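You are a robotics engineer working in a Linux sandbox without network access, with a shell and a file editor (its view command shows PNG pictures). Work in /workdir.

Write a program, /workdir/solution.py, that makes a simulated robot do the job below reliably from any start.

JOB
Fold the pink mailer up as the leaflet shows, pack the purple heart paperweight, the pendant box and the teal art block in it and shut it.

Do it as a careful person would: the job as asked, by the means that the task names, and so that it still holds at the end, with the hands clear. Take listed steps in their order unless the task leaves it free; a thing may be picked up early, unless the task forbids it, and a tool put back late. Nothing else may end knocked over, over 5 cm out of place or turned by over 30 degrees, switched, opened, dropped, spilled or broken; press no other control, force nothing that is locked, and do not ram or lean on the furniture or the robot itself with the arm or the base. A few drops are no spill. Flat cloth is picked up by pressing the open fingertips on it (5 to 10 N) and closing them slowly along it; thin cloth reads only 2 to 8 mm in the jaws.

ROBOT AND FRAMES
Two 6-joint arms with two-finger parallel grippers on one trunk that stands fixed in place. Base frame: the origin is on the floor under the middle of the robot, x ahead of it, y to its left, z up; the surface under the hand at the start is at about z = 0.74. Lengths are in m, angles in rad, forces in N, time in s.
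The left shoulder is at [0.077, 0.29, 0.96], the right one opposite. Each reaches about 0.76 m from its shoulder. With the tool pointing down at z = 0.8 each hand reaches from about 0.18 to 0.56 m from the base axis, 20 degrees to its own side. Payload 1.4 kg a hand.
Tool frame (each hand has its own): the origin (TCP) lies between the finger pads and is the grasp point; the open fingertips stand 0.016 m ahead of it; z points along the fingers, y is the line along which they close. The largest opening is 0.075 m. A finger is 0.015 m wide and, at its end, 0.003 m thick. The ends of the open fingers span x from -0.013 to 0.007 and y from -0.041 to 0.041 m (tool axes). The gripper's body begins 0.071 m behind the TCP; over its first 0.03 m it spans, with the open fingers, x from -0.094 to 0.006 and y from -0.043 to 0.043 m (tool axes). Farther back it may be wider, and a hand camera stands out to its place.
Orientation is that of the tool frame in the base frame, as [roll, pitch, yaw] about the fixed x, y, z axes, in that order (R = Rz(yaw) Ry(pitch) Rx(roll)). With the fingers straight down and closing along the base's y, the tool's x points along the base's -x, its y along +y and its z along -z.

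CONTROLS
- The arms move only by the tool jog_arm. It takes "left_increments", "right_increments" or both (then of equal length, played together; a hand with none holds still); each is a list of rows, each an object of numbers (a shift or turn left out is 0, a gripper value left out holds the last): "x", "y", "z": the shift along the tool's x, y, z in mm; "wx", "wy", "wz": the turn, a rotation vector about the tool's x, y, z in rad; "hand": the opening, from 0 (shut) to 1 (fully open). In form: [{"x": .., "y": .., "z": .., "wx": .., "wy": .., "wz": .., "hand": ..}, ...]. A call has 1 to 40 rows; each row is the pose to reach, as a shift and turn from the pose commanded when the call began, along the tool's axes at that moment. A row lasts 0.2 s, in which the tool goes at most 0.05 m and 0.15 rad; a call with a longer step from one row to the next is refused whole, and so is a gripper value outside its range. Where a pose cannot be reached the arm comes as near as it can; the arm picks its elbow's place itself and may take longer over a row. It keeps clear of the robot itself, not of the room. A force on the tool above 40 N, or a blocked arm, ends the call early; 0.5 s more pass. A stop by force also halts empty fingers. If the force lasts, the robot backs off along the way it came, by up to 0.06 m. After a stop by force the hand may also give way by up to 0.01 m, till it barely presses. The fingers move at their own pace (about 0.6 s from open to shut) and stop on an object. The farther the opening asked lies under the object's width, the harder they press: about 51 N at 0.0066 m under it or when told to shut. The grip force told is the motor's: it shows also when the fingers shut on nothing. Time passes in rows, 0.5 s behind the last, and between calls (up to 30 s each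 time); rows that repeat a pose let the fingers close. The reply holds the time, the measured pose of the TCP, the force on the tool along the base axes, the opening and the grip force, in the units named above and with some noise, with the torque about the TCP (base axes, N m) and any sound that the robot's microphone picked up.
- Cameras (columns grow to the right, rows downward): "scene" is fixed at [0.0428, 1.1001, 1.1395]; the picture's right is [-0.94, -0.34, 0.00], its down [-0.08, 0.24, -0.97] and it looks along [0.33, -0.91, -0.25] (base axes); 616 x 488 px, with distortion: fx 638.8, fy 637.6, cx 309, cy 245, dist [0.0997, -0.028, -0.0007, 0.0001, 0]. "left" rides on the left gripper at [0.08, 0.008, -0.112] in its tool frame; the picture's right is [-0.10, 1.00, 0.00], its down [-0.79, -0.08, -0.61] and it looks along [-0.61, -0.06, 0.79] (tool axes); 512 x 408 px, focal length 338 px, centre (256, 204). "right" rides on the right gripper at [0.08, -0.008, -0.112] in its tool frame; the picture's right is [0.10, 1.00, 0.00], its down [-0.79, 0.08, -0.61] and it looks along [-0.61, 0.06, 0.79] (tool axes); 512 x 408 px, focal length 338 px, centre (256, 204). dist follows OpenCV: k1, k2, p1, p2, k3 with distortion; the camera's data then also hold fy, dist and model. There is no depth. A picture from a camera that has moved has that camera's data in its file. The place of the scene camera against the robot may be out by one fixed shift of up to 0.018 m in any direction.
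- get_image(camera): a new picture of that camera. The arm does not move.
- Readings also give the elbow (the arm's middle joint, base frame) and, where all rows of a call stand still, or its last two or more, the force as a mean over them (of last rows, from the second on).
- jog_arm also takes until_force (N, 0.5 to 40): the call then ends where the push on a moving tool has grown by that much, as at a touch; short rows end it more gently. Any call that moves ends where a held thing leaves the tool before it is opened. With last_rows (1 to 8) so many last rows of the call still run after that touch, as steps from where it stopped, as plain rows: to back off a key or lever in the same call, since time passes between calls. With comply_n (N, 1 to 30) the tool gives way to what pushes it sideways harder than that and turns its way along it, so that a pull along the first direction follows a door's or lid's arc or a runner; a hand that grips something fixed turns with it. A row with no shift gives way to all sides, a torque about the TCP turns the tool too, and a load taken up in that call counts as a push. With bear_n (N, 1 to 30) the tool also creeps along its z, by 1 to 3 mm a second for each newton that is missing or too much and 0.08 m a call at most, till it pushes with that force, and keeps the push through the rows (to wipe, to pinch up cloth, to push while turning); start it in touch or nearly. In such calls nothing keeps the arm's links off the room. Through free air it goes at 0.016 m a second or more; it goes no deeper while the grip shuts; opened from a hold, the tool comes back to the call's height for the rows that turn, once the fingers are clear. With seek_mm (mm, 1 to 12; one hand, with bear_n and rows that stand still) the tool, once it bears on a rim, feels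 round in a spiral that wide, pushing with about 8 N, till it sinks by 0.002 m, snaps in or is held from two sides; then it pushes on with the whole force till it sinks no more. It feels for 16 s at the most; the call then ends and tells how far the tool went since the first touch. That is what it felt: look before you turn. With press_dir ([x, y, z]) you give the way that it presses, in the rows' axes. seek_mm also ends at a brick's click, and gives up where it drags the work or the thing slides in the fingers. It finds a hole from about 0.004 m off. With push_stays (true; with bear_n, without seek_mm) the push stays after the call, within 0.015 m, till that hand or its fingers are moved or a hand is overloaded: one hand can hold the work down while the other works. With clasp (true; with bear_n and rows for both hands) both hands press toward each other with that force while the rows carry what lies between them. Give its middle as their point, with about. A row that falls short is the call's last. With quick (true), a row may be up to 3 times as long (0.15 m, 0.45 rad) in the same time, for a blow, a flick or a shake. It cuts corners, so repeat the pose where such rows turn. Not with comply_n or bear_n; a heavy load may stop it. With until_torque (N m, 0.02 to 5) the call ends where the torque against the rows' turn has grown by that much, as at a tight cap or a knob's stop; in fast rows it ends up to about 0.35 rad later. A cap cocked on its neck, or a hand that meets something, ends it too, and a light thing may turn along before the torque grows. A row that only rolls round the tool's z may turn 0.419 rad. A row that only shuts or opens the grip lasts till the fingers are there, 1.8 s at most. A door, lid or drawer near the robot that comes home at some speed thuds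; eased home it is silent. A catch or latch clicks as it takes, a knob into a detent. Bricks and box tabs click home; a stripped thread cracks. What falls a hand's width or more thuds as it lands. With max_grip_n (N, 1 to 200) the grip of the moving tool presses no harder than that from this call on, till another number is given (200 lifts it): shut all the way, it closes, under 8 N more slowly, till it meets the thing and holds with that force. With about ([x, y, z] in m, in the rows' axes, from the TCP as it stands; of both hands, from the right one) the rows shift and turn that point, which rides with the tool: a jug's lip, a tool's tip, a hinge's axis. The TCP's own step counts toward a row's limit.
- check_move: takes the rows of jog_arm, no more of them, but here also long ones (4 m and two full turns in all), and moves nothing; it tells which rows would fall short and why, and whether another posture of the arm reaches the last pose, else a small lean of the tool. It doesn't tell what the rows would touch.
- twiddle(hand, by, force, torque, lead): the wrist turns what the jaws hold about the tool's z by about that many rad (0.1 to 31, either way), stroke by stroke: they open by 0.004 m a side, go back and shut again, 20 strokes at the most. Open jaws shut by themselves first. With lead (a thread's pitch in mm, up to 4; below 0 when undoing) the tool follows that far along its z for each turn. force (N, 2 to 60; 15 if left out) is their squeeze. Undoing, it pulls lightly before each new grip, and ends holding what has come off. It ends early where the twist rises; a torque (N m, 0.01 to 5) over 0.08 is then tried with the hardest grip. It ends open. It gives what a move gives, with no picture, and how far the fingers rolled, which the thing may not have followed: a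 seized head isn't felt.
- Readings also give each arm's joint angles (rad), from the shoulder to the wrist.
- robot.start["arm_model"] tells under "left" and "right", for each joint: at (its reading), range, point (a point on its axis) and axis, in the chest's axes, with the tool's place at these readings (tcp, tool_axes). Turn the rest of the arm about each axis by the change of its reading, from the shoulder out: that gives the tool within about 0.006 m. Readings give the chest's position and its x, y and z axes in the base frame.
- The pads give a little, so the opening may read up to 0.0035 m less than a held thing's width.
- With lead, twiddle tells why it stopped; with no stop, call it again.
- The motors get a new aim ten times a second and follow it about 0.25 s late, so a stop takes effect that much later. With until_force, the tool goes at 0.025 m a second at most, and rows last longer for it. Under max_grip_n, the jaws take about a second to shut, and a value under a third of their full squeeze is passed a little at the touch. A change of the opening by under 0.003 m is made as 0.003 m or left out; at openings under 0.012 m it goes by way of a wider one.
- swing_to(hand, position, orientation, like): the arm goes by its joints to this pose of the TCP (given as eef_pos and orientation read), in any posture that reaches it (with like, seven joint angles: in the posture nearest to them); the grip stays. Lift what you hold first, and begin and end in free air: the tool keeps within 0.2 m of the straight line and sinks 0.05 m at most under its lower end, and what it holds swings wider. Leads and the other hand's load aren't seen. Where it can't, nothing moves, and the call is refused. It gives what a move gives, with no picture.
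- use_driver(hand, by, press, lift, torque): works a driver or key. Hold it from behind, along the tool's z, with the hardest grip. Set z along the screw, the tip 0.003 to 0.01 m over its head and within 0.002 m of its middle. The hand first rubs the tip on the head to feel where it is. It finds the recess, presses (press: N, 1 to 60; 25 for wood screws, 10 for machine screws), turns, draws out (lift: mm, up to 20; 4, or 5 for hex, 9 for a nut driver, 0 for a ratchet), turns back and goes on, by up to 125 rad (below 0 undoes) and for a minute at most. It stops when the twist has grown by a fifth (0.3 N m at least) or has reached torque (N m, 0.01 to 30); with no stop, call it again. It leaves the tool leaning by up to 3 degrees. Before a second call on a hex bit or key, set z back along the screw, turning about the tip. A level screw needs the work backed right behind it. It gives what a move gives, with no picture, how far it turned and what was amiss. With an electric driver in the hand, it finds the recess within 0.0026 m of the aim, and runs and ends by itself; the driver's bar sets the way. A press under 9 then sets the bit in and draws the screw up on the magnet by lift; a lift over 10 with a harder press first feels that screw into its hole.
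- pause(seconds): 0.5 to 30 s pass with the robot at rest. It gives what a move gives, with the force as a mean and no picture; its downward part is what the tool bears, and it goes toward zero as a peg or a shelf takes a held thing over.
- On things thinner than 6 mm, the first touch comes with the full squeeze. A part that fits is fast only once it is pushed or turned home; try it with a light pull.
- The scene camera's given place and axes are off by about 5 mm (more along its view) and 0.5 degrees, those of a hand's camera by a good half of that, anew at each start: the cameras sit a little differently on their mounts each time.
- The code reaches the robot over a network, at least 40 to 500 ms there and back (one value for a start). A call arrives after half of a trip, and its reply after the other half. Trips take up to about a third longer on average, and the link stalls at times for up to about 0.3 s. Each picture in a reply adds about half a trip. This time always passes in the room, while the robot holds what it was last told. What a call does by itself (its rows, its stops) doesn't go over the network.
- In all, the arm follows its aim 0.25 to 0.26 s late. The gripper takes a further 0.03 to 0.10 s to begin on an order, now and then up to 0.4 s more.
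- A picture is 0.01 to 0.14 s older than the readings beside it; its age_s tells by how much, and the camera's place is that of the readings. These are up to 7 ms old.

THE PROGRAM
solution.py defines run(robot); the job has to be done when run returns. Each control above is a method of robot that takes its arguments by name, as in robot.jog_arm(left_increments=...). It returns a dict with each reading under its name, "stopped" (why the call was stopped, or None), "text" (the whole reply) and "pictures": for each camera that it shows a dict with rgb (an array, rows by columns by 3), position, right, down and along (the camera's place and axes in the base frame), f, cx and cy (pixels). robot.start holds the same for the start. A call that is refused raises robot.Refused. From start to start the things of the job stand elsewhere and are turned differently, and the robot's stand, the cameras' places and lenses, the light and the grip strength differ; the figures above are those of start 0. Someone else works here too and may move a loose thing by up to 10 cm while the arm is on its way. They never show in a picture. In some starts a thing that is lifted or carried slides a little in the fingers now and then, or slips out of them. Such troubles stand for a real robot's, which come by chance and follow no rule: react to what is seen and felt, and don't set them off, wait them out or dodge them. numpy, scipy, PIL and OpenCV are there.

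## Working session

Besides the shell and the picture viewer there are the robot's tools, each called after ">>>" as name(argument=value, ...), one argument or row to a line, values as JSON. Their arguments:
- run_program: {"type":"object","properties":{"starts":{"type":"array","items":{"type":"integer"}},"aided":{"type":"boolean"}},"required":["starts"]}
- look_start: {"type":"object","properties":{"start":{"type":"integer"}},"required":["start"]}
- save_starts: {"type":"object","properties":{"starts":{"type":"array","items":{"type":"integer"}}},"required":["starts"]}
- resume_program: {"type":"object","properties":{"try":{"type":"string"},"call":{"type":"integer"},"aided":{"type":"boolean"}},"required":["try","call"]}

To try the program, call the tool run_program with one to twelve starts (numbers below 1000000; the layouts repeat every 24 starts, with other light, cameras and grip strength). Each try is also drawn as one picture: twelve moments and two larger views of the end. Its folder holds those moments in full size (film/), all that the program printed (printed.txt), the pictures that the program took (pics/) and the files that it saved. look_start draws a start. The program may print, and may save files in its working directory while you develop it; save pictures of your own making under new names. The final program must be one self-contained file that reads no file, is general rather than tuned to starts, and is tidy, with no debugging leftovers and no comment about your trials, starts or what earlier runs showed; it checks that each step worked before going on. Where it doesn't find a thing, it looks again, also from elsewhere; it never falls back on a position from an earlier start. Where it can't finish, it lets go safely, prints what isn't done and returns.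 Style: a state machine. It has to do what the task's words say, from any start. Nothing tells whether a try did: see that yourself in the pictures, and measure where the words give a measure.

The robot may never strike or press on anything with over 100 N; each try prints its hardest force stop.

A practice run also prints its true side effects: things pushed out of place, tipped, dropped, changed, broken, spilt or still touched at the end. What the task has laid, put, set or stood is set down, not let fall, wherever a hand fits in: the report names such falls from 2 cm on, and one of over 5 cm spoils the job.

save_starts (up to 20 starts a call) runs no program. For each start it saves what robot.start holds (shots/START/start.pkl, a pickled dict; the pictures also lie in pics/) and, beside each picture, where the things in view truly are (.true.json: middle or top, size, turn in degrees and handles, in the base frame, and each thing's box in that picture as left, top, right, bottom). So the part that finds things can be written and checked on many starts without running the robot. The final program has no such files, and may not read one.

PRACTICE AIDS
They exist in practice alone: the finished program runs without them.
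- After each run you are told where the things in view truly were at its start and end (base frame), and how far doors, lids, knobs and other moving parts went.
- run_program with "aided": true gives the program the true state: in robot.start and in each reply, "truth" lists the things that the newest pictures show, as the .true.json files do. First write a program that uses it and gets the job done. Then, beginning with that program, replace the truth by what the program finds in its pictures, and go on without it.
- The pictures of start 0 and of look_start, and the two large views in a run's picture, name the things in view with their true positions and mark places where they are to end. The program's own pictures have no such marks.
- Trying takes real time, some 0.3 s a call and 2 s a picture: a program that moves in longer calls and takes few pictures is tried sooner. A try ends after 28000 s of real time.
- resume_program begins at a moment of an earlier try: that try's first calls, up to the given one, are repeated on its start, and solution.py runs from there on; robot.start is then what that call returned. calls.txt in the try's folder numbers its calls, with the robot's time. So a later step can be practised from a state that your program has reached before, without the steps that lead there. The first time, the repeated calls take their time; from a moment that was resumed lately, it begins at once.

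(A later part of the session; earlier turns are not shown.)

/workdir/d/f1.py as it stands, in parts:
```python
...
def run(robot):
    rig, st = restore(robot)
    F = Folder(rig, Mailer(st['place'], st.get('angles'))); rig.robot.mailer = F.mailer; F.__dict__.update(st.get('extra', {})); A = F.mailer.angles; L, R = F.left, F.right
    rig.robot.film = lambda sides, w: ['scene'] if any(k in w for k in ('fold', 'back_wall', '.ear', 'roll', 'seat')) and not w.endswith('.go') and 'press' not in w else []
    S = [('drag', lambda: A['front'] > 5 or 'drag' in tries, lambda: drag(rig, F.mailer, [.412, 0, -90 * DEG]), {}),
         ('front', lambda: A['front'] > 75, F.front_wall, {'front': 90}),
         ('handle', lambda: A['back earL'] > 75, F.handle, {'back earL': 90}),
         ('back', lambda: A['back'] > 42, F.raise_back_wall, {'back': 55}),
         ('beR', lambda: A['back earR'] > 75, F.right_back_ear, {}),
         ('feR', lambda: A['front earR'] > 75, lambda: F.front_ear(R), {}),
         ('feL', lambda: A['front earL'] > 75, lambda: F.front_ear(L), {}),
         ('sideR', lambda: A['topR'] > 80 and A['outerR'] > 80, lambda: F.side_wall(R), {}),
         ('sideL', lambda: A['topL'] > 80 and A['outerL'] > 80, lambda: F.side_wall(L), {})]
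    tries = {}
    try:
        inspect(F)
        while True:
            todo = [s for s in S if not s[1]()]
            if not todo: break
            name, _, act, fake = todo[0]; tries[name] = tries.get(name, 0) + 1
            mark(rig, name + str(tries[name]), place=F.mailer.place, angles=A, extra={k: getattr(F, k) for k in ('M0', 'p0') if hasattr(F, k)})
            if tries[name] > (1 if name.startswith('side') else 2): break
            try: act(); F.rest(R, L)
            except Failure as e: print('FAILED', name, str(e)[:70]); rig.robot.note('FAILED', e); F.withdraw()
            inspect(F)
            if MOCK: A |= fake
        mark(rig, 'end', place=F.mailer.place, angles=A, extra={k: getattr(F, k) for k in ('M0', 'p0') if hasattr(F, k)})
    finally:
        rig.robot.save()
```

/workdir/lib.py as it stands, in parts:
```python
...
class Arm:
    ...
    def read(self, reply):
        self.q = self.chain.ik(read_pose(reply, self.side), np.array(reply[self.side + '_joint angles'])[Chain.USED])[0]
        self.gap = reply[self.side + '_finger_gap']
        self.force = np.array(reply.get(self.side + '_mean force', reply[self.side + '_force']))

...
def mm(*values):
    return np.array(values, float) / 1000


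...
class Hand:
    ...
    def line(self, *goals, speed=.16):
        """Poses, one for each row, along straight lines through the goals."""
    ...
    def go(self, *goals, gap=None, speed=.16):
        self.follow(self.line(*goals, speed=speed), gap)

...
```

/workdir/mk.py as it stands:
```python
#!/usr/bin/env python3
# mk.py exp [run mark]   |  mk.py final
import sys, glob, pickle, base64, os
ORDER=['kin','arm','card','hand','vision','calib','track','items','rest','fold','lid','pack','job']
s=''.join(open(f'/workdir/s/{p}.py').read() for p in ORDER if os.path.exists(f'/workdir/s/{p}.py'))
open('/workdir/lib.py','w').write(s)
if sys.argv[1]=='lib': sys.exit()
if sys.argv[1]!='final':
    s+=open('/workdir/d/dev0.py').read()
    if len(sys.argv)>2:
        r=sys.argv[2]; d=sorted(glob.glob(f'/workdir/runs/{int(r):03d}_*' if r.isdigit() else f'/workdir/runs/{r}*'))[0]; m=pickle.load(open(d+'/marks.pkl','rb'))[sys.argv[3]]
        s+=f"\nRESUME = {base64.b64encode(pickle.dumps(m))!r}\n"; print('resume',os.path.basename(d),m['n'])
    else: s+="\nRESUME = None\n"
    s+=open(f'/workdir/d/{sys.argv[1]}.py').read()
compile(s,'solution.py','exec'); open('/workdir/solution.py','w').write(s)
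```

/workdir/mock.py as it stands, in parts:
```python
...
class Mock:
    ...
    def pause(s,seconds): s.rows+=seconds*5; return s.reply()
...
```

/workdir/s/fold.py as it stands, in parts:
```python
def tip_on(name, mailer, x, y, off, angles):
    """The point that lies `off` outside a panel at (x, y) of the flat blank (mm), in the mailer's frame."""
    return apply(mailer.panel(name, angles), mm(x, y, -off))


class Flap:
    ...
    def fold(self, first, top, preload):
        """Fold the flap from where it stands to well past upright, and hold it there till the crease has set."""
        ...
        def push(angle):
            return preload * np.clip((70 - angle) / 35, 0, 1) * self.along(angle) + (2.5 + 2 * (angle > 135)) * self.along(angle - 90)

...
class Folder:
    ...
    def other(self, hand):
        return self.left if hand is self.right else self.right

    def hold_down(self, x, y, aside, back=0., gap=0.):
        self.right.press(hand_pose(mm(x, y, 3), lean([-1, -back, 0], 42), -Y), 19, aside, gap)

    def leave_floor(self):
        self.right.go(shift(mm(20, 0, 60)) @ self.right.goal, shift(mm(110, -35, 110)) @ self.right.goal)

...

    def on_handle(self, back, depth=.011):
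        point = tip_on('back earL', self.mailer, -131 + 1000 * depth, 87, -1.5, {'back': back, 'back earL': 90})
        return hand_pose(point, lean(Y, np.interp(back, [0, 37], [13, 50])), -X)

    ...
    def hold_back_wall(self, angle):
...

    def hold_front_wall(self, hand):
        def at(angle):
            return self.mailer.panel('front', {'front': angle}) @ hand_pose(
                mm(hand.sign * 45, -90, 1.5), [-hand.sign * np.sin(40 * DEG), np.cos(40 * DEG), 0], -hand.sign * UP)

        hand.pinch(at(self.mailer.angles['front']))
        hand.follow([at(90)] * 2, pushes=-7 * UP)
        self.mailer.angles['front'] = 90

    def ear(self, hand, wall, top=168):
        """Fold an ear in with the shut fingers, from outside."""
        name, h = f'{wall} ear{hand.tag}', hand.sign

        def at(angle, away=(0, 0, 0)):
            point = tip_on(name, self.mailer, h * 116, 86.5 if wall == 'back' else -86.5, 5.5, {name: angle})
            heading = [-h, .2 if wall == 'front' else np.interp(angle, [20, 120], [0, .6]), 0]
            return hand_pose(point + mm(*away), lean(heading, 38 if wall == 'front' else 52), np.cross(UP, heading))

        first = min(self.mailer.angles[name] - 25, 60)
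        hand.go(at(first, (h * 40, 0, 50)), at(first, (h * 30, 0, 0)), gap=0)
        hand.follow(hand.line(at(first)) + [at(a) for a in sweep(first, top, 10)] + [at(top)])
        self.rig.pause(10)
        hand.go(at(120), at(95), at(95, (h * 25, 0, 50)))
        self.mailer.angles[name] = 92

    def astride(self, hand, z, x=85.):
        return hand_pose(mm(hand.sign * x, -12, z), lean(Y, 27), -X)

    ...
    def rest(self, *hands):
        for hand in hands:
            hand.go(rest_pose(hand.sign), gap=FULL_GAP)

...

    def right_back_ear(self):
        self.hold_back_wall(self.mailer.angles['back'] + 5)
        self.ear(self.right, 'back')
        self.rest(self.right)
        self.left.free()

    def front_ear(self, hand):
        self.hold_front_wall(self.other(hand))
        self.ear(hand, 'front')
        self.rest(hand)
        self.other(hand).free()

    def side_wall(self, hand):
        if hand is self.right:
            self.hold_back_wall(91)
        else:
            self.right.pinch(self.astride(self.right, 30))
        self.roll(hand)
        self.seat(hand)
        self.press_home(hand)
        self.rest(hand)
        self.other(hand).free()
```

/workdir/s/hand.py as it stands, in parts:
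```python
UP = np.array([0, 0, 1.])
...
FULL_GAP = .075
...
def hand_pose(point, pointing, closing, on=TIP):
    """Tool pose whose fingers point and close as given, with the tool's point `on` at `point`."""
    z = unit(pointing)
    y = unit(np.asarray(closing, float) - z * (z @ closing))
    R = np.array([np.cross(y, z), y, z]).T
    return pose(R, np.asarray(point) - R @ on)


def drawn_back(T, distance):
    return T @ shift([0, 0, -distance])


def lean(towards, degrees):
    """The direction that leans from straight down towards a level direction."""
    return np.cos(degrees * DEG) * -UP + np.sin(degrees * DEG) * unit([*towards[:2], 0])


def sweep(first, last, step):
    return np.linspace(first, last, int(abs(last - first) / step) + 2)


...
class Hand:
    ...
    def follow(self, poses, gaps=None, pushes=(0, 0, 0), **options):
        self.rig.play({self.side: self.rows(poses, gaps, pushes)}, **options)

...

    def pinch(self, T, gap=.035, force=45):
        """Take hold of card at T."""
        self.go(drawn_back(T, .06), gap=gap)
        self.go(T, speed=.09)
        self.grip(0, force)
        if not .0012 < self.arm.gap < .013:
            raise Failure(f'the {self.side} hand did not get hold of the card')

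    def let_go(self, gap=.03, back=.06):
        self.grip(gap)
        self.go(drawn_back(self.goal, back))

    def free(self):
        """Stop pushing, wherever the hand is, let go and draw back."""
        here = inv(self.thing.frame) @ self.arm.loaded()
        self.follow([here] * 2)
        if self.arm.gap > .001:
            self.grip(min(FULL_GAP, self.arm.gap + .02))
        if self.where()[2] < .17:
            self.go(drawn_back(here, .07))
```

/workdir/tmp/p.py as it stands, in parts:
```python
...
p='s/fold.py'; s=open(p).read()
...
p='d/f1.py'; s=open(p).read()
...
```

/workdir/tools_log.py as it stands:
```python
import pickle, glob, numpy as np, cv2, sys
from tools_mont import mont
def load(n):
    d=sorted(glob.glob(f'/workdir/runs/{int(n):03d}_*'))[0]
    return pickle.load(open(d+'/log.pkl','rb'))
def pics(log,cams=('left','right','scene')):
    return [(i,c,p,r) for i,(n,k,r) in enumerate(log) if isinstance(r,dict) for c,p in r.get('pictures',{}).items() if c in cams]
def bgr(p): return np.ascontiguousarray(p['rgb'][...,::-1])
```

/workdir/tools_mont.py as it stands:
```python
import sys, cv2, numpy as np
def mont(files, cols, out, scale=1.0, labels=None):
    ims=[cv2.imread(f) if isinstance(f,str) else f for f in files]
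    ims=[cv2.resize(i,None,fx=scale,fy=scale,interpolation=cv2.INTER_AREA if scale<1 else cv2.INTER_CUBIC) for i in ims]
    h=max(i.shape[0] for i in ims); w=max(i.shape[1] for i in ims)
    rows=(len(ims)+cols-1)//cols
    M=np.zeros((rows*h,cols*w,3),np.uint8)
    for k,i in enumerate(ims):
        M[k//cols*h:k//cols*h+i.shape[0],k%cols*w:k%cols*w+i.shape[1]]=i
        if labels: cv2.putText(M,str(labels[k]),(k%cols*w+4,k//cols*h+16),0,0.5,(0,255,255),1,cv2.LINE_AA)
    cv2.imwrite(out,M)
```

```bash
cd /workdir; cat > tmp/t.py <<'EOF'
from tools_log import *
L=load('58')
for n,k,r in L[1:]:
    if r['n'] in (119,122,124,126,127): print(r['n'],n,[ (x,np.round(r[x],2).tolist()) for x in r if 'force' in x or 'torque' in x], np.round(np.array(r['left_joint angles'])*57.3,1))
    if r['n']==124: print(r['text'][:900])
P=[r['pictures']['scene']['rgb'] for n,k,r in L[1:] if r['n'] in (123,125)]
import cv2
cv2.imwrite('tmp/m1.png',np.hstack([cv2.resize(p[130:360,170:450,::-1],None,fx=2.2,fy=2.2) for p in P]))
EOF
./py tmp/t.py
```

```text
119 jog_arm [('left_force', [0.4, 0.0, -0.4]), ('left_wrist_torque', [-0.01, 0.03, 0.0]), ('left_finger_force', 0.1), ('right_force', [-4.1, -5.0, 17.7]), ('right_wrist_torque', [0.02, 0.07, 0.07]), ('right_finger_force', 0.4)] [ 25.1  10.    0.   95.7  68.4  84.5 -25. ]
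122 jog_arm [('left_force', [-2.5, 1.1, 0.6]), ('left_mean force', [-1.03, 0.53, 0.34]), ('left_wrist_torque', [0.0, -0.06, 0.05]), ('left_finger_force', 26.0), ('right_force', [-4.3, -3.0, 16.2]), ('right_mean force', [-4.12, -3.6, 15.45]), ('right_wrist_torque', [0.02, 0.12, -0.03]), ('right_finger_force', 0.1)] [25.2 55.5  0.  65.5 50.1 94.9 25.2]
124 jog_arm [('left_force', [2.3, 3.6, 10.8]), ('left_wrist_torque', [0.01, -0.15, 0.17]), ('left_finger_force', 10.3), ('right_force', [-6.0, -1.4, 13.0]), ('right_wrist_torque', [0.0, -0.12, 0.02]), ('right_finger_force', 0.2)] [ 38.8  28.4   0.  133.5 -25.1 121.2  28.1]
clock: 223.5
left_eef_pos: [0.4193, 0.0993, 0.7859]
left_orientation: [3.124, 0.897, -3.115]
left_force: [2.3, 3.6, 10.8]
left_wrist_torque: [0.01, -0.15, 0.17]
left_finger_gap: 0.0036
left_finger_force: 10.3
left_joint angles: [0.677, 0.496, 0.0, 2.33, -0.438, 2.115, 0.49]
left_elbow: [0.1741, 0.2091, 1.1922]
right_eef_pos: [0.4036, -0.0108, 0.756]
right_orientation: [3.082, 0.768, -1.578]
right_force: [-6.0, -1.4, 13.0]
right_wrist_torque: [0.0, -0.12, 0.02]
right_finger_gap: 0.0338
right_finger_force: 0.2
right_joint angles: [0.527, 0.756, 0.0, 1.838, 0.152, 0.894, -0.92]
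right_elbow: [0.2339, -0.1991, 1.1521]
left joints allow a turn about the tool's z of: [2.618, -1.571]
chest position: [-0.0005, -0.0, 0.9598]
chest axes: [[1.0, 0.0, 0.0004], [0.0, 1.0, 0.0], [-0.0004, 0.0, 1.0]]
126 pause [('left_force', [1.0, 2.9, 9.8]), ('left_mean force', [1.6, 2.88, 10.39]), ('left_wrist_torque', [-0.03, -0.18, 0.14]), ('left_finger_force', 8.2), ('right_force', [-6.9, -1.7, 13.4]), ('right_mean force', [-6.2, -1.83, 12.98]), ('right_wrist_torque', [0.07, -0.14, 0.02]), ('right_finger_force', 0.0)] [ 39.2  28.7   0.  133.4 -24.9 121.6  28.5]
127 jog_arm [('left_force', [0.9, 2.7, -4.3]), ('left_wrist_torque', [-0.04, 0.03, 0.13]), ('left_finger_force', 6.1), ('right_force', [-4.3, -1.4, 11.7]), ('right_wrist_torque', [0.06, 0.03, -0.06]), ('right_finger_force', 0.1)] [ 36.   28.4   0.  127.3 -15.5 116.6  26.6]
```

View /workdir/tmp/m1.png

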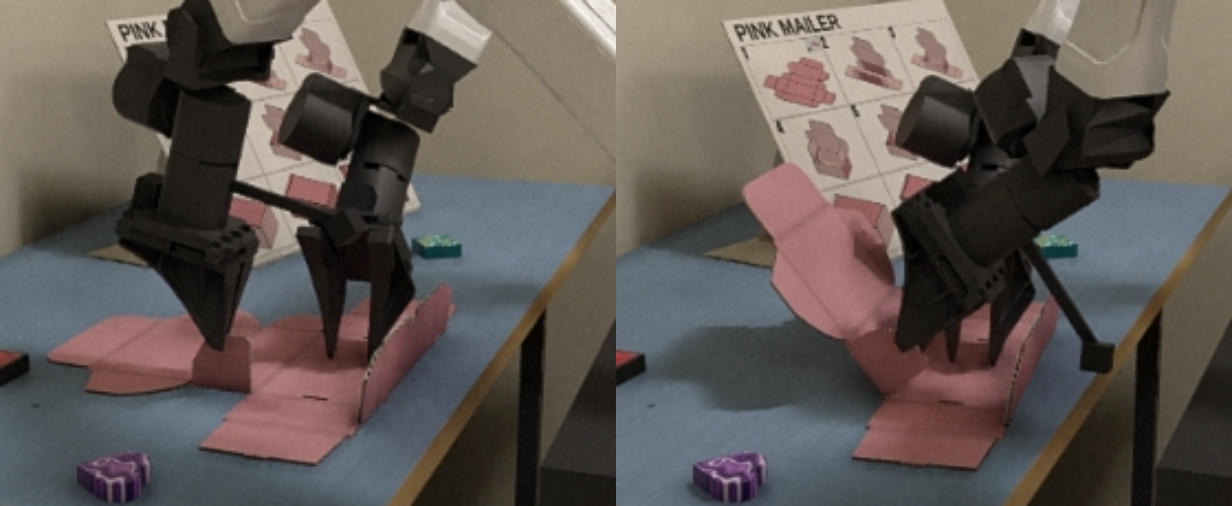

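```bash
cd /workdir; cat > tmp/p.py <<'EOF'
import re
p='s/fold.py'; s=open(p).read()
a=s.index("    def on_handle"); b=s.index("    def hold_front_wall")
s=s[:a]+'''    def hold_back_wall(self, top):
        """Take the back wall by its ear and turn it with the wrist."""
        first = self.mailer.angles['back']

        def at(back):
            point = tip_on('back earL', self.mailer, -111, 85, -1.5, {'back': back, 'back earL': 90})
            return hand_pose(point, lean(Y, max(13 - .4 * first, 48 - top + first) + back - first), -X)

        self.left.pinch(at(first))
        self.left.follow([at(first)] + [at(a) for a in sweep(first, top, 5)], pushes=-6 * UP)
        self.mailer.angles['back'] = top

    def raise_back_wall(self):
        """Ratchet the back wall up: each stroke starts from where the last one sprang back to."""
        angles = self.mailer.angles
        self.hold_down(30, 0, (0, 0, 0), force=10)
        while angles['back'] < 48:
            self.hold_back_wall(min(95, 40 + 1.4 * angles['back']))
            self.rig.pause(6)
            self.left.let_go(back=.02)
            angles['back'] = .58 * angles['back'] - 3
        self.left.free()
        self.leave_floor()

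'''+s[b:]
s=s.replace("def hold_down(self, x, y, aside, back=0., gap=0.):","def hold_down(self, x, y, aside, back=0., force=19):").replace("-Y), 19, aside, gap)","-Y), force, aside)")
open(p,'w').write(s)
p='s/hand.py'; s=open(p).read()
s=s.replace("""        if self.arm.gap > .001:
""","""        if self.arm.gap > self.arm.hand * FULL_GAP + .001:
""")
open(p,'w').write(s)
EOF
./py tmp/p.py; ./py mk.py f1 56 beR1; ./py mock.py | grep  'back_\|FAIL' | cut -c1-200 | head -22; ./py mock.py ff | cut -c1-160 | head
```

```text
resume 056_start0 113
  ! raise_back_wall.hold_back_wall.pinch.grip {'l back earL~finger': 0}
  ! raise_back_wall.hold_back_wall {'l back earL~finger': 0}
  ! raise_back_wall.hold_back_wall.pinch.grip {'l back earL~finger': 0}
  ! raise_back_wall.hold_back_wall {'l back earL~finger': 0}
FAILED back the left hand cannot reach [0.483 0.087 0.858]
  ! right_back_ear.hold_back_wall.pinch.grip {'l back earL~finger': 0}
  ! right_back_ear.hold_back_wall {'l back earL~finger': 0}
  ! right_back_ear.ear {'r back earR~finger': 1, 'r wingR~finger': 0}
  ! right_back_ear.free {'l back earL~finger': 0}
  ! right_back_ear.free.grip {'l back earL~finger': 4}
  ! right_back_ear.free.go {'l back earL~finger': 4}
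  ! <lambda>.side_wall.hold_back_wall.pinch.grip {'l back earL~finger': 2}
  ! <lambda>.side_wall.hold_back_wall {'l back earL~finger': 0}
FAILED back the left hand cannot reach [0.483 0.087 0.858]
time 205.8 calls 338
```

```bash
cd /workdir; cat > tmp/p.py <<'EOF'
p='s/fold.py'; s=open(p).read()
s=s.replace("""        first = self.mailer.angles['back']

        def at(back):
            point = tip_on('back earL', self.mailer, -111, 85, -1.5, {'back': back, 'back earL': 90})
            return hand_pose(point, lean(Y, max(13 - .4 * first, 48 - top + first) + back - first), -X)

        self.left.pinch(at(first))
""","""        first = self.mailer.angles['back']
        tilt = max(13 - .3 * first, 48 - top + first)
        top = min(top, first + 53 - tilt)

        def at(back):
            point = tip_on('back earL', self.mailer, -111, 85, -1.5, {'back': back, 'back earL': 90})
            return hand_pose(point, lean(Y, tilt + back - first), -X)

        self.left.pinch(at(first), approach=.035)
""").replace("""        while angles['back'] < 48:
            self.hold_back_wall(min(95, 40 + 1.4 * angles['back']))""","""        while angles['back'] < 45:
            self.hold_back_wall(95)""")
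open(p,'w').write(s)
p='s/hand.py'; s=open(p).read()
s=s.replace("def pinch(self, T, gap=.035, force=45):","def pinch(self, T, gap=.035, force=45, approach=.06):").replace("drawn_back(T, .06), gap=gap)","drawn_back(T, approach), gap=gap)")
open(p,'w').write(s)
EOF
./py tmp/p.py; ./py mk.py f1 56 beR1; ./py mock.py | grep  'back_\|FAIL' | cut -c1-200 | head -12; ./py mock.py ff | cut -c1-160 | head
```

```text
resume 056_start0 113
  ! raise_back_wall.hold_back_wall.pinch.grip {'l back earL~finger': 0}
  ! raise_back_wall.hold_back_wall {'l back earL~finger': 0}
  ! raise_back_wall.hold_back_wall.pinch.grip {'l back earL~finger': 0}
  ! raise_back_wall.hold_back_wall {'l back earL~finger': 0}
  ! raise_back_wall.hold_back_wall.pinch.grip {'l back earL~finger': 0}
  ! raise_back_wall.hold_back_wall {'l back earL~finger': 0}
  ! right_back_ear.hold_back_wall.pinch.grip {'l back earL~finger': 0}
  ! right_back_ear.hold_back_wall {'l back earL~finger': 0}
  ! right_back_ear.ear {'r back earR~finger': 1, 'r wingR~finger': 0}
  ! right_back_ear.free {'l back earL~finger': 0}
  ! right_back_ear.free.grip {'l back earL~finger': 4}
  ! right_back_ear.free.go {'l back earL~finger': 4}
time 216.20000000000002 calls 347
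```

>>> resume_program(
  try="056_start0",
  call=113,
  aided=true,
)

```text
start 0: the program ran to its end; ended at 320 s after 67 calls; force stops 0; side effects: none; picture: runs/059_start0/film.png
truly, at the start (base frame, m): pink mailer middle [0.405, -0.06, 0.741], turned -68.0 degrees; purple heart paperweight middle [0.484, 0.293, 0.748], turned 101.0 degrees; pink mailer inside top [0.408, -0.058, 0.743], turned -68.0 degrees; pendant box middle [0.691, 0.121, 0.748], turned 87.0 degrees; teal art block middle [0.436, -0.408, 0.748], turned 35.0 degrees; pink mailer front wall middle [0.33, -0.089, 0.741], turned to 0.0 degrees (shut 90.0, open 0.0); pink mailer right front ear middle [0.371, -0.189, 0.741], turned to -0.0 degrees (shut 90.0, open 0.0); pink mailer left inner wall middle [0.337, 0.109, 0.741], turned to -0.0 degrees (shut 90.0, open 0.0); pink mailer left wall top middle [0.349, 0.08, 0.741], turned to -0.0 degrees (shut 90.0, open 0.0); pink mailer left outer wall middle [0.361, 0.05, 0.741], turned to -0.0 degrees (shut 90.0, open 0.0); pink mailer left front ear middle [0.291, 0.011, 0.741], turned to -0.0 degrees (shut 90.0, open 0.0); pink mailer right outer wall middle [0.448, -0.169, 0.741], turned to -0.0 degrees (shut 90.0, open 0.0); pink mailer right wall top middle [0.46, -0.199, 0.741], turned to -0.0 degrees (shut 90.0, open 0.0); pink mailer left back ear middle [0.438, 0.069, 0.741], turned to 0.0 degrees (shut 90.0, open 0.0); pink mailer right inner wall middle [0.472, -0.228, 0.741], turned to -0.0 degrees (shut 90.0, open 0.0); pink mailer back wall middle [0.479, -0.03, 0.741], turned to -0.0 degrees (shut 90.0, open 0.0)
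truly, at the end (base frame, m): pink mailer middle [0.401, 0.008, 0.741], turned -87.0 degrees; purple heart paperweight middle [0.484, 0.293, 0.748], turned 101.0 degrees; pink mailer inside top [0.405, 0.009, 0.743], turned -87.0 degrees; pendant box middle [0.691, 0.121, 0.748], turned 87.0 degrees; teal art block middle [0.436, -0.408, 0.748], turned 35.0 degrees; pink mailer right front ear middle [0.351, -0.102, 0.769], turned to -1.1 degrees (shut 90.0, open 0.0); pink mailer left front ear middle [0.34, 0.113, 0.769], turned to -1.1 degrees (shut 90.0, open 0.0); pink mailer left inner wall middle [0.392, 0.189, 0.742], turned to -0.0 degrees (shut 90.0, open 0.0); pink mailer left wall top middle [0.393, 0.158, 0.742], turned to 0.8 degrees (shut 90.0, open 0.0); pink mailer right inner wall middle [0.411, -0.173, 0.742], turned to -0.0 degrees (shut 90.0, open 0.0); pink mailer right wall top middle [0.409, -0.141, 0.742], turned to 0.9 degrees (shut 90.0, open 0.0); pink mailer left back ear middle [0.454, 0.097, 0.777], turned to 87.6 degrees (shut 90.0, open 0.0); pink mailer left outer wall middle [0.395, 0.126, 0.742], turned to 0.0 degrees (shut 90.0, open 0.0); pink mailer right outer wall middle [0.407, -0.109, 0.742], turned to 0.0 degrees (shut 90.0, open 0.0); pink mailer front wall middle [0.346, 0.005, 0.77], turned to 82.2 degrees (shut 90.0, open 0.0); pink mailer left lid wing middle [0.528, 0.113, 0.814], turned to 0.1 degrees (shut 90.0, open 0.0)
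truly, parts that move: pink mailer front wall turns from 90 (shut) to 0 (open) degrees: 0 at the start, 0 to 82.3 on the way, 82.2 at the end; pink mailer right front ear turns from 90 (shut) to 0 (open) degrees: -0 at the start, -1.2 to -0 on the way, -1.1 at the end; pink mailer left inner wall turns from 90 (shut) to 0 (open) degrees: -0 at the start, -0 to -0 on the way, -0 at the end; pink mailer left wall top turns from 90 (shut) to 0 (open) degrees: -0 at the start, -0 to 0.9 on the way, 0.8 at the end; pink mailer left outer wall turns from 90 (shut) to 0 (open) degrees: -0 at the start, -0 to -0 on the way, 0 at the end; pink mailer left front ear turns from 90 (shut) to 0 (open) degrees: -0 at the start, -1.2 to -0 on the way, -1.1 at the end; pink mailer right outer wall turns from 90 (shut) to 0 (open) degrees: -0 at the start, -0 to 0.1 on the way, 0 at the end; pink mailer right wall top turns from 90 (shut) to 0 (open) degrees: -0 at the start, -0 to 1 on the way, 0.9 at the end
116 beL=100 F=82 (0.405, 0.005, -90.0, 0)
158 beL=89 B=35 F=82 (0.404, 0.007, -89.0, 0)
180 beL=88 B=42 F=82 (0.401, 0.008, -87.0, 0)
```

```bash
cd /workdir; cat > tr.sh <<'EOF'
#!/bin/bash
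# tr.sh run [first last]
grep -v 'drag\|look\|inspect | $\|\.go |  |\|pause | $' runs/$(printf %03d $1)*/trace.txt | sed -E 's/right_back_ear\.|raise_back_wall\.|<lambda>\.|side_wall\.|front_ear\.|stand_up\.//g; s/ +/ /g' | sed -n "${2:-1},${3:-150}p" | cut -c1-140
EOF
chmod +x tr.sh; ./tr.sh 59
```

```text
MARK back1 116
 118 207 hold_down.press | |r [29 -1 6] d[-1 -1 3] g0.0
 119 209 hold_down.press | |r [29 -1 6] d[-1 -1 3] g0.0
 122 215 hold_back_wall.pinch.grip | beL=90 |l [-87 84 28] d[-2 -1 1] g2.1
 124 218 hold_back_wall | B=40 |l [-85 61 41] d[ 0 0 -2] g2.1
 127 227 let_go.grip | B=13 |l [-92 47 29] d[ -7 -13 -14] g30.0
 132 234 hold_back_wall.pinch.grip | |l [-87 73 37] d[-2 -1 -1] g2.1
 134 237 hold_back_wall | B=58 M=403,6,-89,t0 |l [-87 39 39] d[-2 -2 -3] g2.1
 137 246 let_go.grip | B=24 |l [-93 27 28] d[ -8 -15 -14] g30.0
 142 254 hold_back_wall.pinch.grip | M=404,6,-89,t0 |l [-87 63 43] d[-2 -1 1] g2.1
 144 258 hold_back_wall | beL=89 B=75 |l [-87 28 37] d[-2 0 0] g2.1
 146 265 pause | M=404,7,-89,t0
 147 266 let_go.grip | B=35 |l [-92 15 25] d[ -7 -13 -12] g30.0
 150 269 free | |l [-85 13 49] d[-1 0 1] g30.0
MARK back2 158
 160 285 hold_down.press | |r [30 -1 6] d[ 0 -1 3] g0.0
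 161 287 hold_down.press | |r [29 -1 6] d[-1 -1 3] g0.0
 164 293 hold_back_wall.pinch.grip | |l [-87 63 42] d[-2 -1 0] g2.1
 166 297 hold_back_wall | B=84 M=401,8,-87,t0 |l [-88 24 34] d[-3 -4 -4] g2.1
 169 305 let_go.grip | B=42 |l [-93 14 24] d[ -8 -14 -13] g30.0
 172 308 free | |l [-84 13 49] d[0 0 0] g30.0
MARK back3 180
MARK end 180
```

```bash
cd /workdir; cat > tmp/p.py <<'EOF'
p='s/fold.py'; s=open(p).read()
a=s.index("    def hold_back_wall"); b=s.index("    def hold_front_wall")
s=s[:a]+'''    def on_handle(self, back):
        point = tip_on('back earL', self.mailer, -111, 85, -1.5, {'back': back, 'back earL': 90})
        return hand_pose(point, lean(Y, back + self.wrist_lead), -X)

    def turn_back_wall(self, angle, down=6):
        angles = sweep(self.mailer.angles['back'], angle, 5)
        self.left.follow([self.on_handle(a) for a in [*angles, angle]], pushes=-down * UP)
        self.mailer.angles['back'] = angle

    def hold_back_wall(self):
        """Take the back wall by its ear and turn it as far towards upright as the wrist goes; tell where it will spring back to."""
        first = self.mailer.angles['back']
        self.wrist_lead = max(13 - 1.3 * first, -43)
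        self.left.pinch(self.on_handle(first), approach=.035)
        self.turn_back_wall(min(91, 53 - self.wrist_lead))
        return .6 * self.mailer.angles['back'] - 7

    def drop_back_wall(self, angle):
        self.turn_back_wall(angle + 2, 0)
        self.left.let_go(back=.035)
        self.mailer.angles['back'] = angle

    def raise_back_wall(self):
        """Ratchet the back wall up: each stroke starts from where the last one sprang back to."""
        self.hold_down(30, 0, (0, 0, 0), force=10)
        while self.mailer.angles['back'] < 38:
            sprung = self.hold_back_wall()
            self.rig.pause(7)
            self.drop_back_wall(sprung)
        self.left.free()
        self.leave_floor()

'''+s[b:]
a=s.index("    def right_back_ear"); b=s.index("    def front_ear")
s=s[:a]+'''    def right_back_ear(self):
        sprung = self.hold_back_wall()
        self.rig.pause(7)
        self.turn_back_wall(60)
        self.ear(self.right, 'back')
        self.rest(self.right)
        self.drop_back_wall(sprung)
        self.left.free()

'''+s[b:]
s=s.replace("self.hold_back_wall(91)","self.hold_back_wall()")
open(p,'w').write(s)
p='d/f1.py'; s=open(p).read()
s=s.replace("A['back'] > 42","A['back'] > 33")
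open(p,'w').write(s)
EOF
./py tmp/p.py; ./py mk.py f1 56 beR1; ./py mock.py | grep  'FAIL' | cut -c1-200 | head -12; ./py mock.py ff | cut -c1-160 | head
```

```text
resume 056_start0 113
time 234.0 calls 360
```

>>> resume_program(
  try="056_start0",
  call=113,
  aided=true,
)

```text
start 0: the program ran to its end; ended at 408 s after 105 calls; force stops 0; side effects: none; picture: runs/060_start0/film.png
truly, at the start (base frame, m): pink mailer middle [0.405, -0.06, 0.741], turned -68.0 degrees; purple heart paperweight middle [0.484, 0.293, 0.748], turned 101.0 degrees; pink mailer inside top [0.408, -0.058, 0.743], turned -68.0 degrees; pendant box middle [0.691, 0.121, 0.748], turned 87.0 degrees; teal art block middle [0.436, -0.408, 0.748], turned 35.0 degrees; pink mailer front wall middle [0.33, -0.089, 0.741], turned to 0.0 degrees (shut 90.0, open 0.0); pink mailer right front ear middle [0.371, -0.189, 0.741], turned to -0.0 degrees (shut 90.0, open 0.0); pink mailer left inner wall middle [0.337, 0.109, 0.741], turned to -0.0 degrees (shut 90.0, open 0.0); pink mailer left wall top middle [0.349, 0.08, 0.741], turned to -0.0 degrees (shut 90.0, open 0.0); pink mailer left outer wall middle [0.361, 0.05, 0.741], turned to -0.0 degrees (shut 90.0, open 0.0); pink mailer left front ear middle [0.291, 0.011, 0.741], turned to -0.0 degrees (shut 90.0, open 0.0); pink mailer right outer wall middle [0.448, -0.169, 0.741], turned to -0.0 degrees (shut 90.0, open 0.0); pink mailer right wall top middle [0.46, -0.199, 0.741], turned to -0.0 degrees (shut 90.0, open 0.0); pink mailer left back ear middle [0.438, 0.069, 0.741], turned to 0.0 degrees (shut 90.0, open 0.0); pink mailer right inner wall middle [0.472, -0.228, 0.741], turned to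 -0.0 degrees (shut 90.0, open 0.0); pink mailer back wall middle [0.479, -0.03, 0.741], turned to -0.0 degrees (shut 90.0, open 0.0)
truly, at the end (base frame, m): pink mailer middle [0.405, 0.006, 0.741], turned -90.0 degrees; purple heart paperweight middle [0.484, 0.293, 0.748], turned 101.0 degrees; pink mailer inside top [0.409, 0.006, 0.743], turned -90.0 degrees; pendant box middle [0.691, 0.121, 0.748], turned 87.0 degrees; teal art block middle [0.436, -0.408, 0.748], turned 35.0 degrees; pink mailer left front ear middle [0.349, 0.114, 0.769], turned to -1.0 degrees (shut 90.0, open 0.0); pink mailer right front ear middle [0.348, -0.101, 0.769], turned to -1.1 degrees (shut 90.0, open 0.0); pink mailer left inner wall middle [0.406, 0.187, 0.743], turned to -0.0 degrees (shut 90.0, open 0.0); pink mailer left wall top middle [0.406, 0.156, 0.742], turned to 0.7 degrees (shut 90.0, open 0.0); pink mailer right inner wall middle [0.404, -0.175, 0.743], turned to -0.0 degrees (shut 90.0, open 0.0); pink mailer right wall top middle [0.404, -0.144, 0.742], turned to 0.8 degrees (shut 90.0, open 0.0); pink mailer left back ear middle [0.459, 0.091, 0.777], turned to 90.0 degrees (shut 90.0, open 0.0); pink mailer left outer wall middle [0.405, 0.123, 0.742], turned to 0.6 degrees (shut 90.0, open 0.0); pink mailer right outer wall middle [0.404, -0.112, 0.742], turned to 0.6 degrees (shut 90.0, open 0.0); pink mailer left lid wing middle [0.53, 0.103, 0.821], turned to 0.1 degrees (shut 90.0, open 0.0); pink mailer right back ear middle [0.474, -0.102, 0.762], turned to 1.6 degrees (shut 90.0, open 0.0)
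truly, parts that move: pink mailer front wall turns from 90 (shut) to 0 (open) degrees: 0 at the start, 0 to 82.3 on the way, 81.7 at the end; pink mailer right front ear turns from 90 (shut) to 0 (open) degrees: -0 at the start, -1.2 to -0 on the way, -1.1 at the end; pink mailer left inner wall turns from 90 (shut) to 0 (open) degrees: -0 at the start, -0 to -0 on the way, -0 at the end; pink mailer left wall top turns from 90 (shut) to 0 (open) degrees: -0 at the start, -0 to 0.9 on the way, 0.7 at the end; pink mailer left outer wall turns from 90 (shut) to 0 (open) degrees: -0 at the start, -0 to 1.1 on the way, 0.6 at the end; pink mailer left front ear turns from 90 (shut) to 0 (open) degrees: -0 at the start, -1.2 to -0 on the way, -1 at the end; pink mailer right outer wall turns from 90 (shut) to 0 (open) degrees: -0 at the start, -0 to 0.6 on the way, 0.6 at the end; pink mailer right wall top turns from 90 (shut) to 0 (open) degrees: -0 at the start, -0 to 1 on the way, 0.8 at the end
116 beL=100 F=82 (0.405, 0.005, -90.0, 0)
164 beL=91 B=41 F=82 (0.405, 0.007, -89.0, 0)
191 beL=91 B=48 F=82 (0.404, 0.007, -90.0, 0)
218 beL=90 B=48 F=82 wR=-6 (0.405, 0.006, -90.0, 0)
```

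```bash
cd /workdir; ./tr.sh 60
```

```text
MARK back1 116
 118 207 hold_down.press | |r [29 -1 6] d[-1 -1 3] g0.0
 119 209 hold_down.press | |r [29 -1 6] d[-1 -1 3] g0.0
 122 215 hold_back_wall.pinch.grip | beL=90 |l [-87 84 28] d[-2 -1 1] g2.1
 124 218 hold_back_wall.turn_back_wall | B=40 |l [-85 60 41] d[ 0 0 -2] g2.1
 127 229 drop_back_wall.turn_back_wall | B=19 |l [-88 73 36] d[-3 -2 -1] g2.1
 129 230 drop_back_wall.let_go.grip | |l [-87 73 37] d[-2 -2 0] g30.0
 131 232 drop_back_wall.let_go.go | M=405,6,-90,t0 |l [-84 57 65] d[ 1 0 -2] g30.0
 134 237 hold_back_wall.pinch.grip | |l [-87 75 38] d[-2 -1 1] g2.1
 136 241 hold_back_wall.turn_back_wall | B=63 M=404,6,-89,t0 |l [-86 44 42] d[-1 0 -1] g2.1
 139 251 drop_back_wall.turn_back_wall | B=34 M=405,6,-90,t0 |l [-88 64 42] d[-3 -2 0] g2.1
 141 253 drop_back_wall.let_go.grip | B=32 |l [-87 65 43] d[-2 -1 1] g30.0
 146 260 hold_back_wall.pinch.grip | |l [-87 68 41] d[-2 0 0] g2.1
 148 263 hold_back_wall.turn_back_wall | B=79 M=404,7,-89,t0 |l [-86 33 38] d[-1 1 -1] g2.1
 151 274 drop_back_wall.turn_back_wall | B=43 |l [-88 58 43] d[-3 0 0] g2.1
 153 276 drop_back_wall.let_go.grip | B=41 |l [-86 58 43] d[-1 -1 0] g30.0
 155 278 drop_back_wall.let_go.go | M=405,7,-89,t0 |l [-86 49 74] d[-1 0 -2] g30.0
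 156 279 free | |l [-87 49 74] d[-1 0 0] g30.0
MARK beR1 164
 167 296 hold_back_wall.pinch.grip | M=404,6,-90,t0 |l [-85 60 45] d[0 0 2] g2.1
 169 300 hold_back_wall.turn_back_wall | B=90 M=403,6,-89,t1 |l [-84 24 33] d[ 1 -1 -1] g2.1
 172 310 turn_back_wall | B=60 M=403,6,-89,t0 |l [-86 44 44] d[-1 -2 0] g2.1
 175 320 ear | beL=101 beR=8 wR=-14 M=394,42,-97,t0 |r [76 63 32] d[20 5 -6] g0.0
 177 331 ear.pause | M=394,43,-97,t0
 178 333 ear.go | beR=2 wR=-1 M=392,40,-99,t0 |r [115 42 96] d[ 1 0 -2] g0.0
 179 336 rest.go | M=392,40,-98,t0 |r [166 -71 215] d[ 1 -1 0] g75.0
 180 338 drop_back_wall.turn_back_wall | beL=91 B=50 M=403,7,-90,t0 |l [-86 53 45] d[-1 0 1] g2.1
 182 339 drop_back_wall.let_go.grip | B=48 M=404,7,-90,t0 |l [-85 54 45] d[0 1 1] g30.0
 185 342 free | |l [-88 47 75] d[-1 -1 -1] g30.0
MARK beR2 191
 194 355 hold_back_wall.pinch.grip | beL=90 M=403,5,-90,t0 |l [-84 54 42] d[ 1 -1 -2] g2.1
 196 358 hold_back_wall.turn_back_wall | beL=88 B=90 M=401,6,-88,t0 |l [-85 21 31] d[ 0 -4 -4] g2.1
 199 369 turn_back_wall | beL=90 B=59 M=401,6,-89,t0 |l [-87 41 41] d[-2 -5 -3] g2.1
 202 379 ear | beL=101 wR=-16 M=388,44,-98,t0 |r [75 61 32] d[19 3 -6] g0.0
 205 392 ear.go | wR=-6 M=387,40,-99,t0 |r [115 41 95] d[ 1 0 -2] g0.0
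 206 394 rest.go | M=387,39,-99,t0 |r [165 -71 215] d[ 0 -1 0] g75.0
 207 396 drop_back_wall.turn_back_wall | beL=90 B=50 M=405,6,-90,t1 |l [-85 54 44] d[0 0 0] g2.1
 208 0 drop_back_wall.turn_back_wall | M=405,6,-90,t0
 209 398 drop_back_wall.let_go.grip | B=48 |l [-86 54 43] d[-1 0 -1] g30.0
 212 401 free | |l [-86 49 75] d[ 0 -1 0] g30.0
MARK beR3 218
MARK end 218
```

```bash
cd /workdir; cut -c1-200 runs/033*/printed.txt | head -30; cut -c1-200 runs/035*/printed.txt | head -24
```

```text
199 pinched  r:[ 44.5 -51.7  41.7] d[ 0.2 -0.2  1.1] P[-1.3  0.2 -2. ] g2.5 B=55 F=90 feL=-28 beR=-1 feR=-28 iR=1 M=[424, -2, 741],-92,t0
MARK held 200
204 ear 90  l:[-96.  -25.2  35.1] d[-4.7 -4.7 -2. ] P[ 1.7  1.  -1.6] g0.6 B=55 F=90 beL=-1 feL=85 beR=-1 feR=-28 M=[425, -3, 742],-93,t0
207 ear 165  l:[-59.2 -32.3  35.8] d[-3.1  4.4 -1.3] P[ 0.  -1.1  1.6] g0.4 B=55 F=90 beL=-1 feL=163 beR=-1 feR=-28 M=[425, -3, 742],-92,t0
210    back  B=55 F=90 beL=-1 feL=98 beR=-1 feR=-28 M=[425, -3, 742],-92,t0
214 ear 90  l:[-101.7   41.2   43.7] d[-10.5   6.9  -2. ] P[ 2.8 -1.  -0.4] g0.4 B=86 F=90 beL=73 feL=98 wL=1 feR=-28 M=[426, -4, 742],-93,t0
217 ear 165  l:[-59.2  49.1  40.1] d[-3.1 -0.4  0. ] P[ 1.5  0.4 -1.5] g0.6 B=60 F=90 beL=145 feL=98 wL=1 feR=-27 M=[426, -4, 742],-93,t0
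220    back  F=90 beL=87 feL=98 wL=1 beR=-1 feR=-27 M=[426, -4, 742],-93,t0
MARK ears 220
229 pinched  l:[-44.2 -51.3  41. ] d[0.1 0.2 0.4] P[ 0.3 -0.  -0.5] g2.5 B=60 F=89 beL=87 feL=98 feR=-27 iR=1 M=[424, -3, 742],-92,t0
233 ear 165  r:[ 57.9 -35.2  36.2] d[ 1.8  1.5 -1. ] P[ 0.1 -0.6  1.1] g0.0 B=60 F=90 beL=87 feL=98 beR=-1 feR=159 iR=1 M=[424, -3, 742],-92,t0
236    back  F=90 beL=87 feL=98 beR=-1 feR=95 iR=1 M=[424, -3, 741],-92,t0
239 ear 172  r:[58.4 52.1 38.3] d[ 3.9  0.5 -0.6] P[-1.7  0.1 -1.1] g0.0 B=59 F=90 beL=87 feL=98 beR=145 feR=95 wR=1 M=[425, 1, 741],-90,t0
242    back  F=90 beL=87 feL=98 beR=87 feR=95 iR=1 wR=1 M=[425, 1, 741],-90,t0
   (no truth for B
MARK ears 242
247 ear pinched  r:[82.2 44.6 47.1] d[-2.8 -1.1  1. ] P[ 0.4  0.4 -0.7] g2.1 B=59 F=90 beL=87 feL=98 beR=90 feR=95 wR=1 M=[425, -1, 741],-91,t0
250 upright  r:[82.3 22.7 36.3] d[-7.5  9.4  9.7] P[ 0.7 -0.4 -2.8] g2.1 B=90 F=90 beL=87 feL=98 beR=89 feR=95 iR=1 wR=1 M=[425, -1, 741],-91,t0
MARK upright 254
258 tilted  B=90 F=90 beR=87 feR=95 iR=1 wR=1 oR=6 M=[430, -4, 751],-94,t6
261 under  B=91 F=90 iL=4 oL=9 tL=5 beR=88 feR=95 iR=1 wR=1 oR=1 M=[431, -5, 742],-94,t0
263 up  B=91 feL=98 iL=6 wL=1 oL=83 tL=7 beR=88 feR=95 iR=1 wR=1 oR=1 M=[431, -5, 742],-94,t0
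265 psi 90  l:[-67.3  -7.8  65.3] d[6.4 3.3 4.8] P[-0.7  0.5 -2.4] g69.7 F=90 beL=90 feL=98 iL=12 wL=1 oL=90 tL=68 beR=90 feR=95 wR=1 oR=1 M=[427, -7, 741],-92,t0
267 psi 140  l:[-67.9  -6.6  35.2] d[6.6 4.5 4.3] P[-1.   0.1 -2. ] g44.9 F=90 beL=89 feL=95 iL=39 wL=1 oL=88 tL=91 beR=90 feR=95 wR=1 oR=1 M=[427, -7, 741],-92,t0
269 psi 175  l:[-77.6  -6.2  25.8] d[6.5 4.9 8.3] P[-0.3  2.2 -8. ] g20.4 B=91 F=90 beL=89 feL=91 iL=67 oL=89 tL=94 beR=90 feR=95 wR=1 oR=1 M=[427, -7, 741],-92,t0
MARK down 269
273 squeezed  l:[-77.9  -6.2  25.6] d[6.2 4.9 8.1] P[-0.3  2.2 -7.9] g20.2 r:[86.2 23.6 36.3] d[-8.7 20.8 19.4] P[ 0.  -1.3 -5.5] g2.1 B=91 F=90 feL=91 iL=69 wL=1 oL=89 tL=93 beR=90 feR=95 wR=1 oR=1 M
277 released  B=91 F=90 feL=89 iL=38 wL=1 oL=51 tL=53 beR=92 feR=95 wR=1 oR=1 M=[424, -8, 742],-90,t0
MARK rolled 277
```

```bash
cd /workdir; cat > tmp/p.py <<'EOF'
p='s/fold.py'; s=open(p).read()
a=s.index("    def ear("); b=s.index("    def astride")
s=s[:a]+'''    def ear(self, hand, wall, top=172):
        """Fold an ear in with the shut fingers, from outside. The back wall, which nothing holds, sways with the push."""
        name, h = f'{wall} ear{hand.tag}', hand.sign
        heading = [-h, .2, 0]

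        def at(angle, away=(0, 0, 0)):
            back = np.interp(angle, [-20, 70, 165], [self.mailer.angles['back'], 75, 65])
            point = tip_on(name, self.mailer, h * 116, 86.5 if wall == 'back' else -86.5, 5.5, {name: angle, 'back': back})
            return hand_pose(point + mm(*away), lean(heading, 38), np.cross(UP, heading))

        self.hold_front_wall(self.other(hand))
        first = min(self.mailer.angles[name] - 28, 55)
        hand.go(at(first, (h * 50, -15, 60)), at(first, (h * 35, 0, 0)), gap=0)
        hand.follow(hand.line(at(first)) + [at(a) for a in sweep(first, top, 10)] + [at(top)])
        self.rig.pause(10)
        hand.go(at(120), at(95), at(95, (h * 30, 0, 50)))
        self.rest(hand)
        self.other(hand).free()

'''+s[b:]
a=s.index("    def right_back_ear"); b=s.index("    def side_wall")
s=s[:a]+s[b:]
open(p,'w').write(s)
p='d/f1.py'; s=open(p).read()
s=s.replace("F.right_back_ear, {}","lambda: F.ear(R, 'back'), {'back earR': 90}").replace("F.front_ear(R), {}","F.ear(R, 'front'), {'front earR': 90}").replace("F.front_ear(L), {}","F.ear(L, 'front'), {'front earL': 90}").replace("'back_wall', ","")
open(p,'w').write(s)
EOF
./py tmp/p.py; ./py mk.py f1 60 beR1; ./py mock.py | grep  'FAIL\|ear ' | cut -c1-200 | head -12; ./py mock.py ff | cut -c1-160 | head
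```

```text
resume 060_start0 164
  ! <lambda>.ear {'r back earR~finger': 0, 'r wingR~finger': 3}
  ! <lambda>.ear {'r front~finger': 0}
  ! <lambda>.ear {'l front~finger': 0}
time 170.60000000000002 calls 363
```

>>> resume_program(
  try="060_start0",
  call=164,
  aided=true,
)

```text
start 0: the program ran to its end; ended at 533 s after 138 calls; force stops 1, the hardest at 45 N; side effects: none; picture: runs/061_start0/film.png
truly, at the start (base frame, m): pink mailer middle [0.405, -0.06, 0.741], turned -68.0 degrees; purple heart paperweight middle [0.484, 0.293, 0.748], turned 101.0 degrees; pink mailer inside top [0.408, -0.058, 0.743], turned -68.0 degrees; pendant box middle [0.691, 0.121, 0.748], turned 87.0 degrees; teal art block middle [0.436, -0.408, 0.748], turned 35.0 degrees; pink mailer front wall middle [0.33, -0.089, 0.741], turned to 0.0 degrees (shut 90.0, open 0.0); pink mailer right front ear middle [0.371, -0.189, 0.741], turned to -0.0 degrees (shut 90.0, open 0.0); pink mailer left inner wall middle [0.337, 0.109, 0.741], turned to -0.0 degrees (shut 90.0, open 0.0); pink mailer left wall top middle [0.349, 0.08, 0.741], turned to -0.0 degrees (shut 90.0, open 0.0); pink mailer left outer wall middle [0.361, 0.05, 0.741], turned to -0.0 degrees (shut 90.0, open 0.0); pink mailer left front ear middle [0.291, 0.011, 0.741], turned to -0.0 degrees (shut 90.0, open 0.0); pink mailer right outer wall middle [0.448, -0.169, 0.741], turned to -0.0 degrees (shut 90.0, open 0.0); pink mailer right wall top middle [0.46, -0.199, 0.741], turned to -0.0 degrees (shut 90.0, open 0.0); pink mailer left back ear middle [0.438, 0.069, 0.741], turned to 0.0 degrees (shut 90.0, open 0.0); pink mailer right inner wall middle [0.472, -0.228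, 0.741], turned to -0.0 degrees (shut 90.0, open 0.0); pink mailer back wall middle [0.479, -0.03, 0.741], turned to -0.0 degrees (shut 90.0, open 0.0)
truly, at the end (base frame, m): pink mailer middle [0.366, 0.005, 0.741], turned -90.0 degrees; purple heart paperweight middle [0.484, 0.293, 0.748], turned 101.0 degrees; pink mailer inside top [0.37, 0.005, 0.743], turned -90.0 degrees; pendant box middle [0.691, 0.121, 0.748], turned 87.0 degrees; teal art block middle [0.436, -0.408, 0.748], turned 35.0 degrees; pink mailer right lid wing middle [0.424, -0.093, 0.85], turned to 0.1 degrees (shut 90.0, open 0.0); pink mailer left lid wing middle [0.423, 0.104, 0.85], turned to 0.1 degrees (shut 90.0, open 0.0); pink mailer left inner wall middle [0.366, 0.1, 0.8], turned to 66.0 degrees (shut 90.0, open 0.0); pink mailer left wall top middle [0.366, 0.129, 0.791], turned to 49.1 degrees (shut 90.0, open 0.0); pink mailer right wall top middle [0.367, -0.08, 0.8], turned to 80.1 degrees (shut 90.0, open 0.0); pink mailer tuck flap middle [0.428, 0.006, 0.924], turned to -0.0 degrees (shut 90.0, open 0.0); pink mailer left front ear middle [0.336, 0.09, 0.77], turned to 89.4 degrees (shut 90.0, open 0.0); pink mailer left outer wall middle [0.366, 0.111, 0.764], turned to 51.9 degrees (shut 90.0, open 0.0); pink mailer right outer wall middle [0.367, -0.083, 0.771], turned to 89.6 degrees (shut 90.0, open 0.0); pink mailer right inner wall middle [0.367, -0.076, 0.772], turned to 99.1 degrees (shut 90.0, open 0.0); pink mailer right back ear middle [0.397, -0.08, 0.77], turned to 89.4 degrees (shut 90.0, open 0.0)
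truly, parts that move: pink mailer front wall turns from 90 (shut) to 0 (open) degrees: 0 at the start, 0 to 89.5 on the way, 88.6 at the end; pink mailer right front ear turns from 90 (shut) to 0 (open) degrees: -0 at the start, -1.2 to 157.9 on the way, 89.4 at the end; pink mailer left inner wall turns from 90 (shut) to 0 (open) degrees: -0 at the start, -0 to 112.1 on the way, 66 at the end; pink mailer left wall top turns from 90 (shut) to 0 (open) degrees: -0 at the start, -0 to 90 on the way, 49.1 at the end; pink mailer left outer wall turns from 90 (shut) to 0 (open) degrees: -0 at the start, -0 to 90.4 on the way, 51.9 at the end; pink mailer left front ear turns from 90 (shut) to 0 (open) degrees: -0 at the start, -1.2 to 158.5 on the way, 89.4 at the end; pink mailer right outer wall turns from 90 (shut) to 0 (open) degrees: -0 at the start, -0 to 90.4 on the way, 89.6 at the end; pink mailer right wall top turns from 90 (shut) to 0 (open) degrees: -0 at the start, -0 to 84.7 on the way, 80.1 at the end
167 beL=91 B=41 F=82 (0.405, 0.007, -89.0, 0)
188 beL=91 B=35 F=82 beR=82 (0.403, 0.005, -89.0, 0)
209 beL=91 B=36 F=83 beR=82 feR=94 (0.403, 0.003, -89.0, 0)
230 beL=91 feL=95 B=36 F=83 beR=81 feR=94 (0.402, 0.004, -89.0, 0)
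268 beL=88 feL=95 B=87 F=88 oR=90 beR=90 tR=81 iR=98 feR=89 (0.399, 0.007, -87.0, 0)
STOP 291 <lambda>.side_wall.seat stopped in row 5 (left hand): the force on the tool passed its limit at 45 N (the readings
FAILED sideL stopped in row 5 (left hand): the force on the tool passed its limit a
302 oL=52 tL=49 iL=66 beL=90 feL=89 B=88 F=89 oR=90 beR=89 tR=80 iR=99 feR=89 (0.366, 0.005, -90.0, 0)
```

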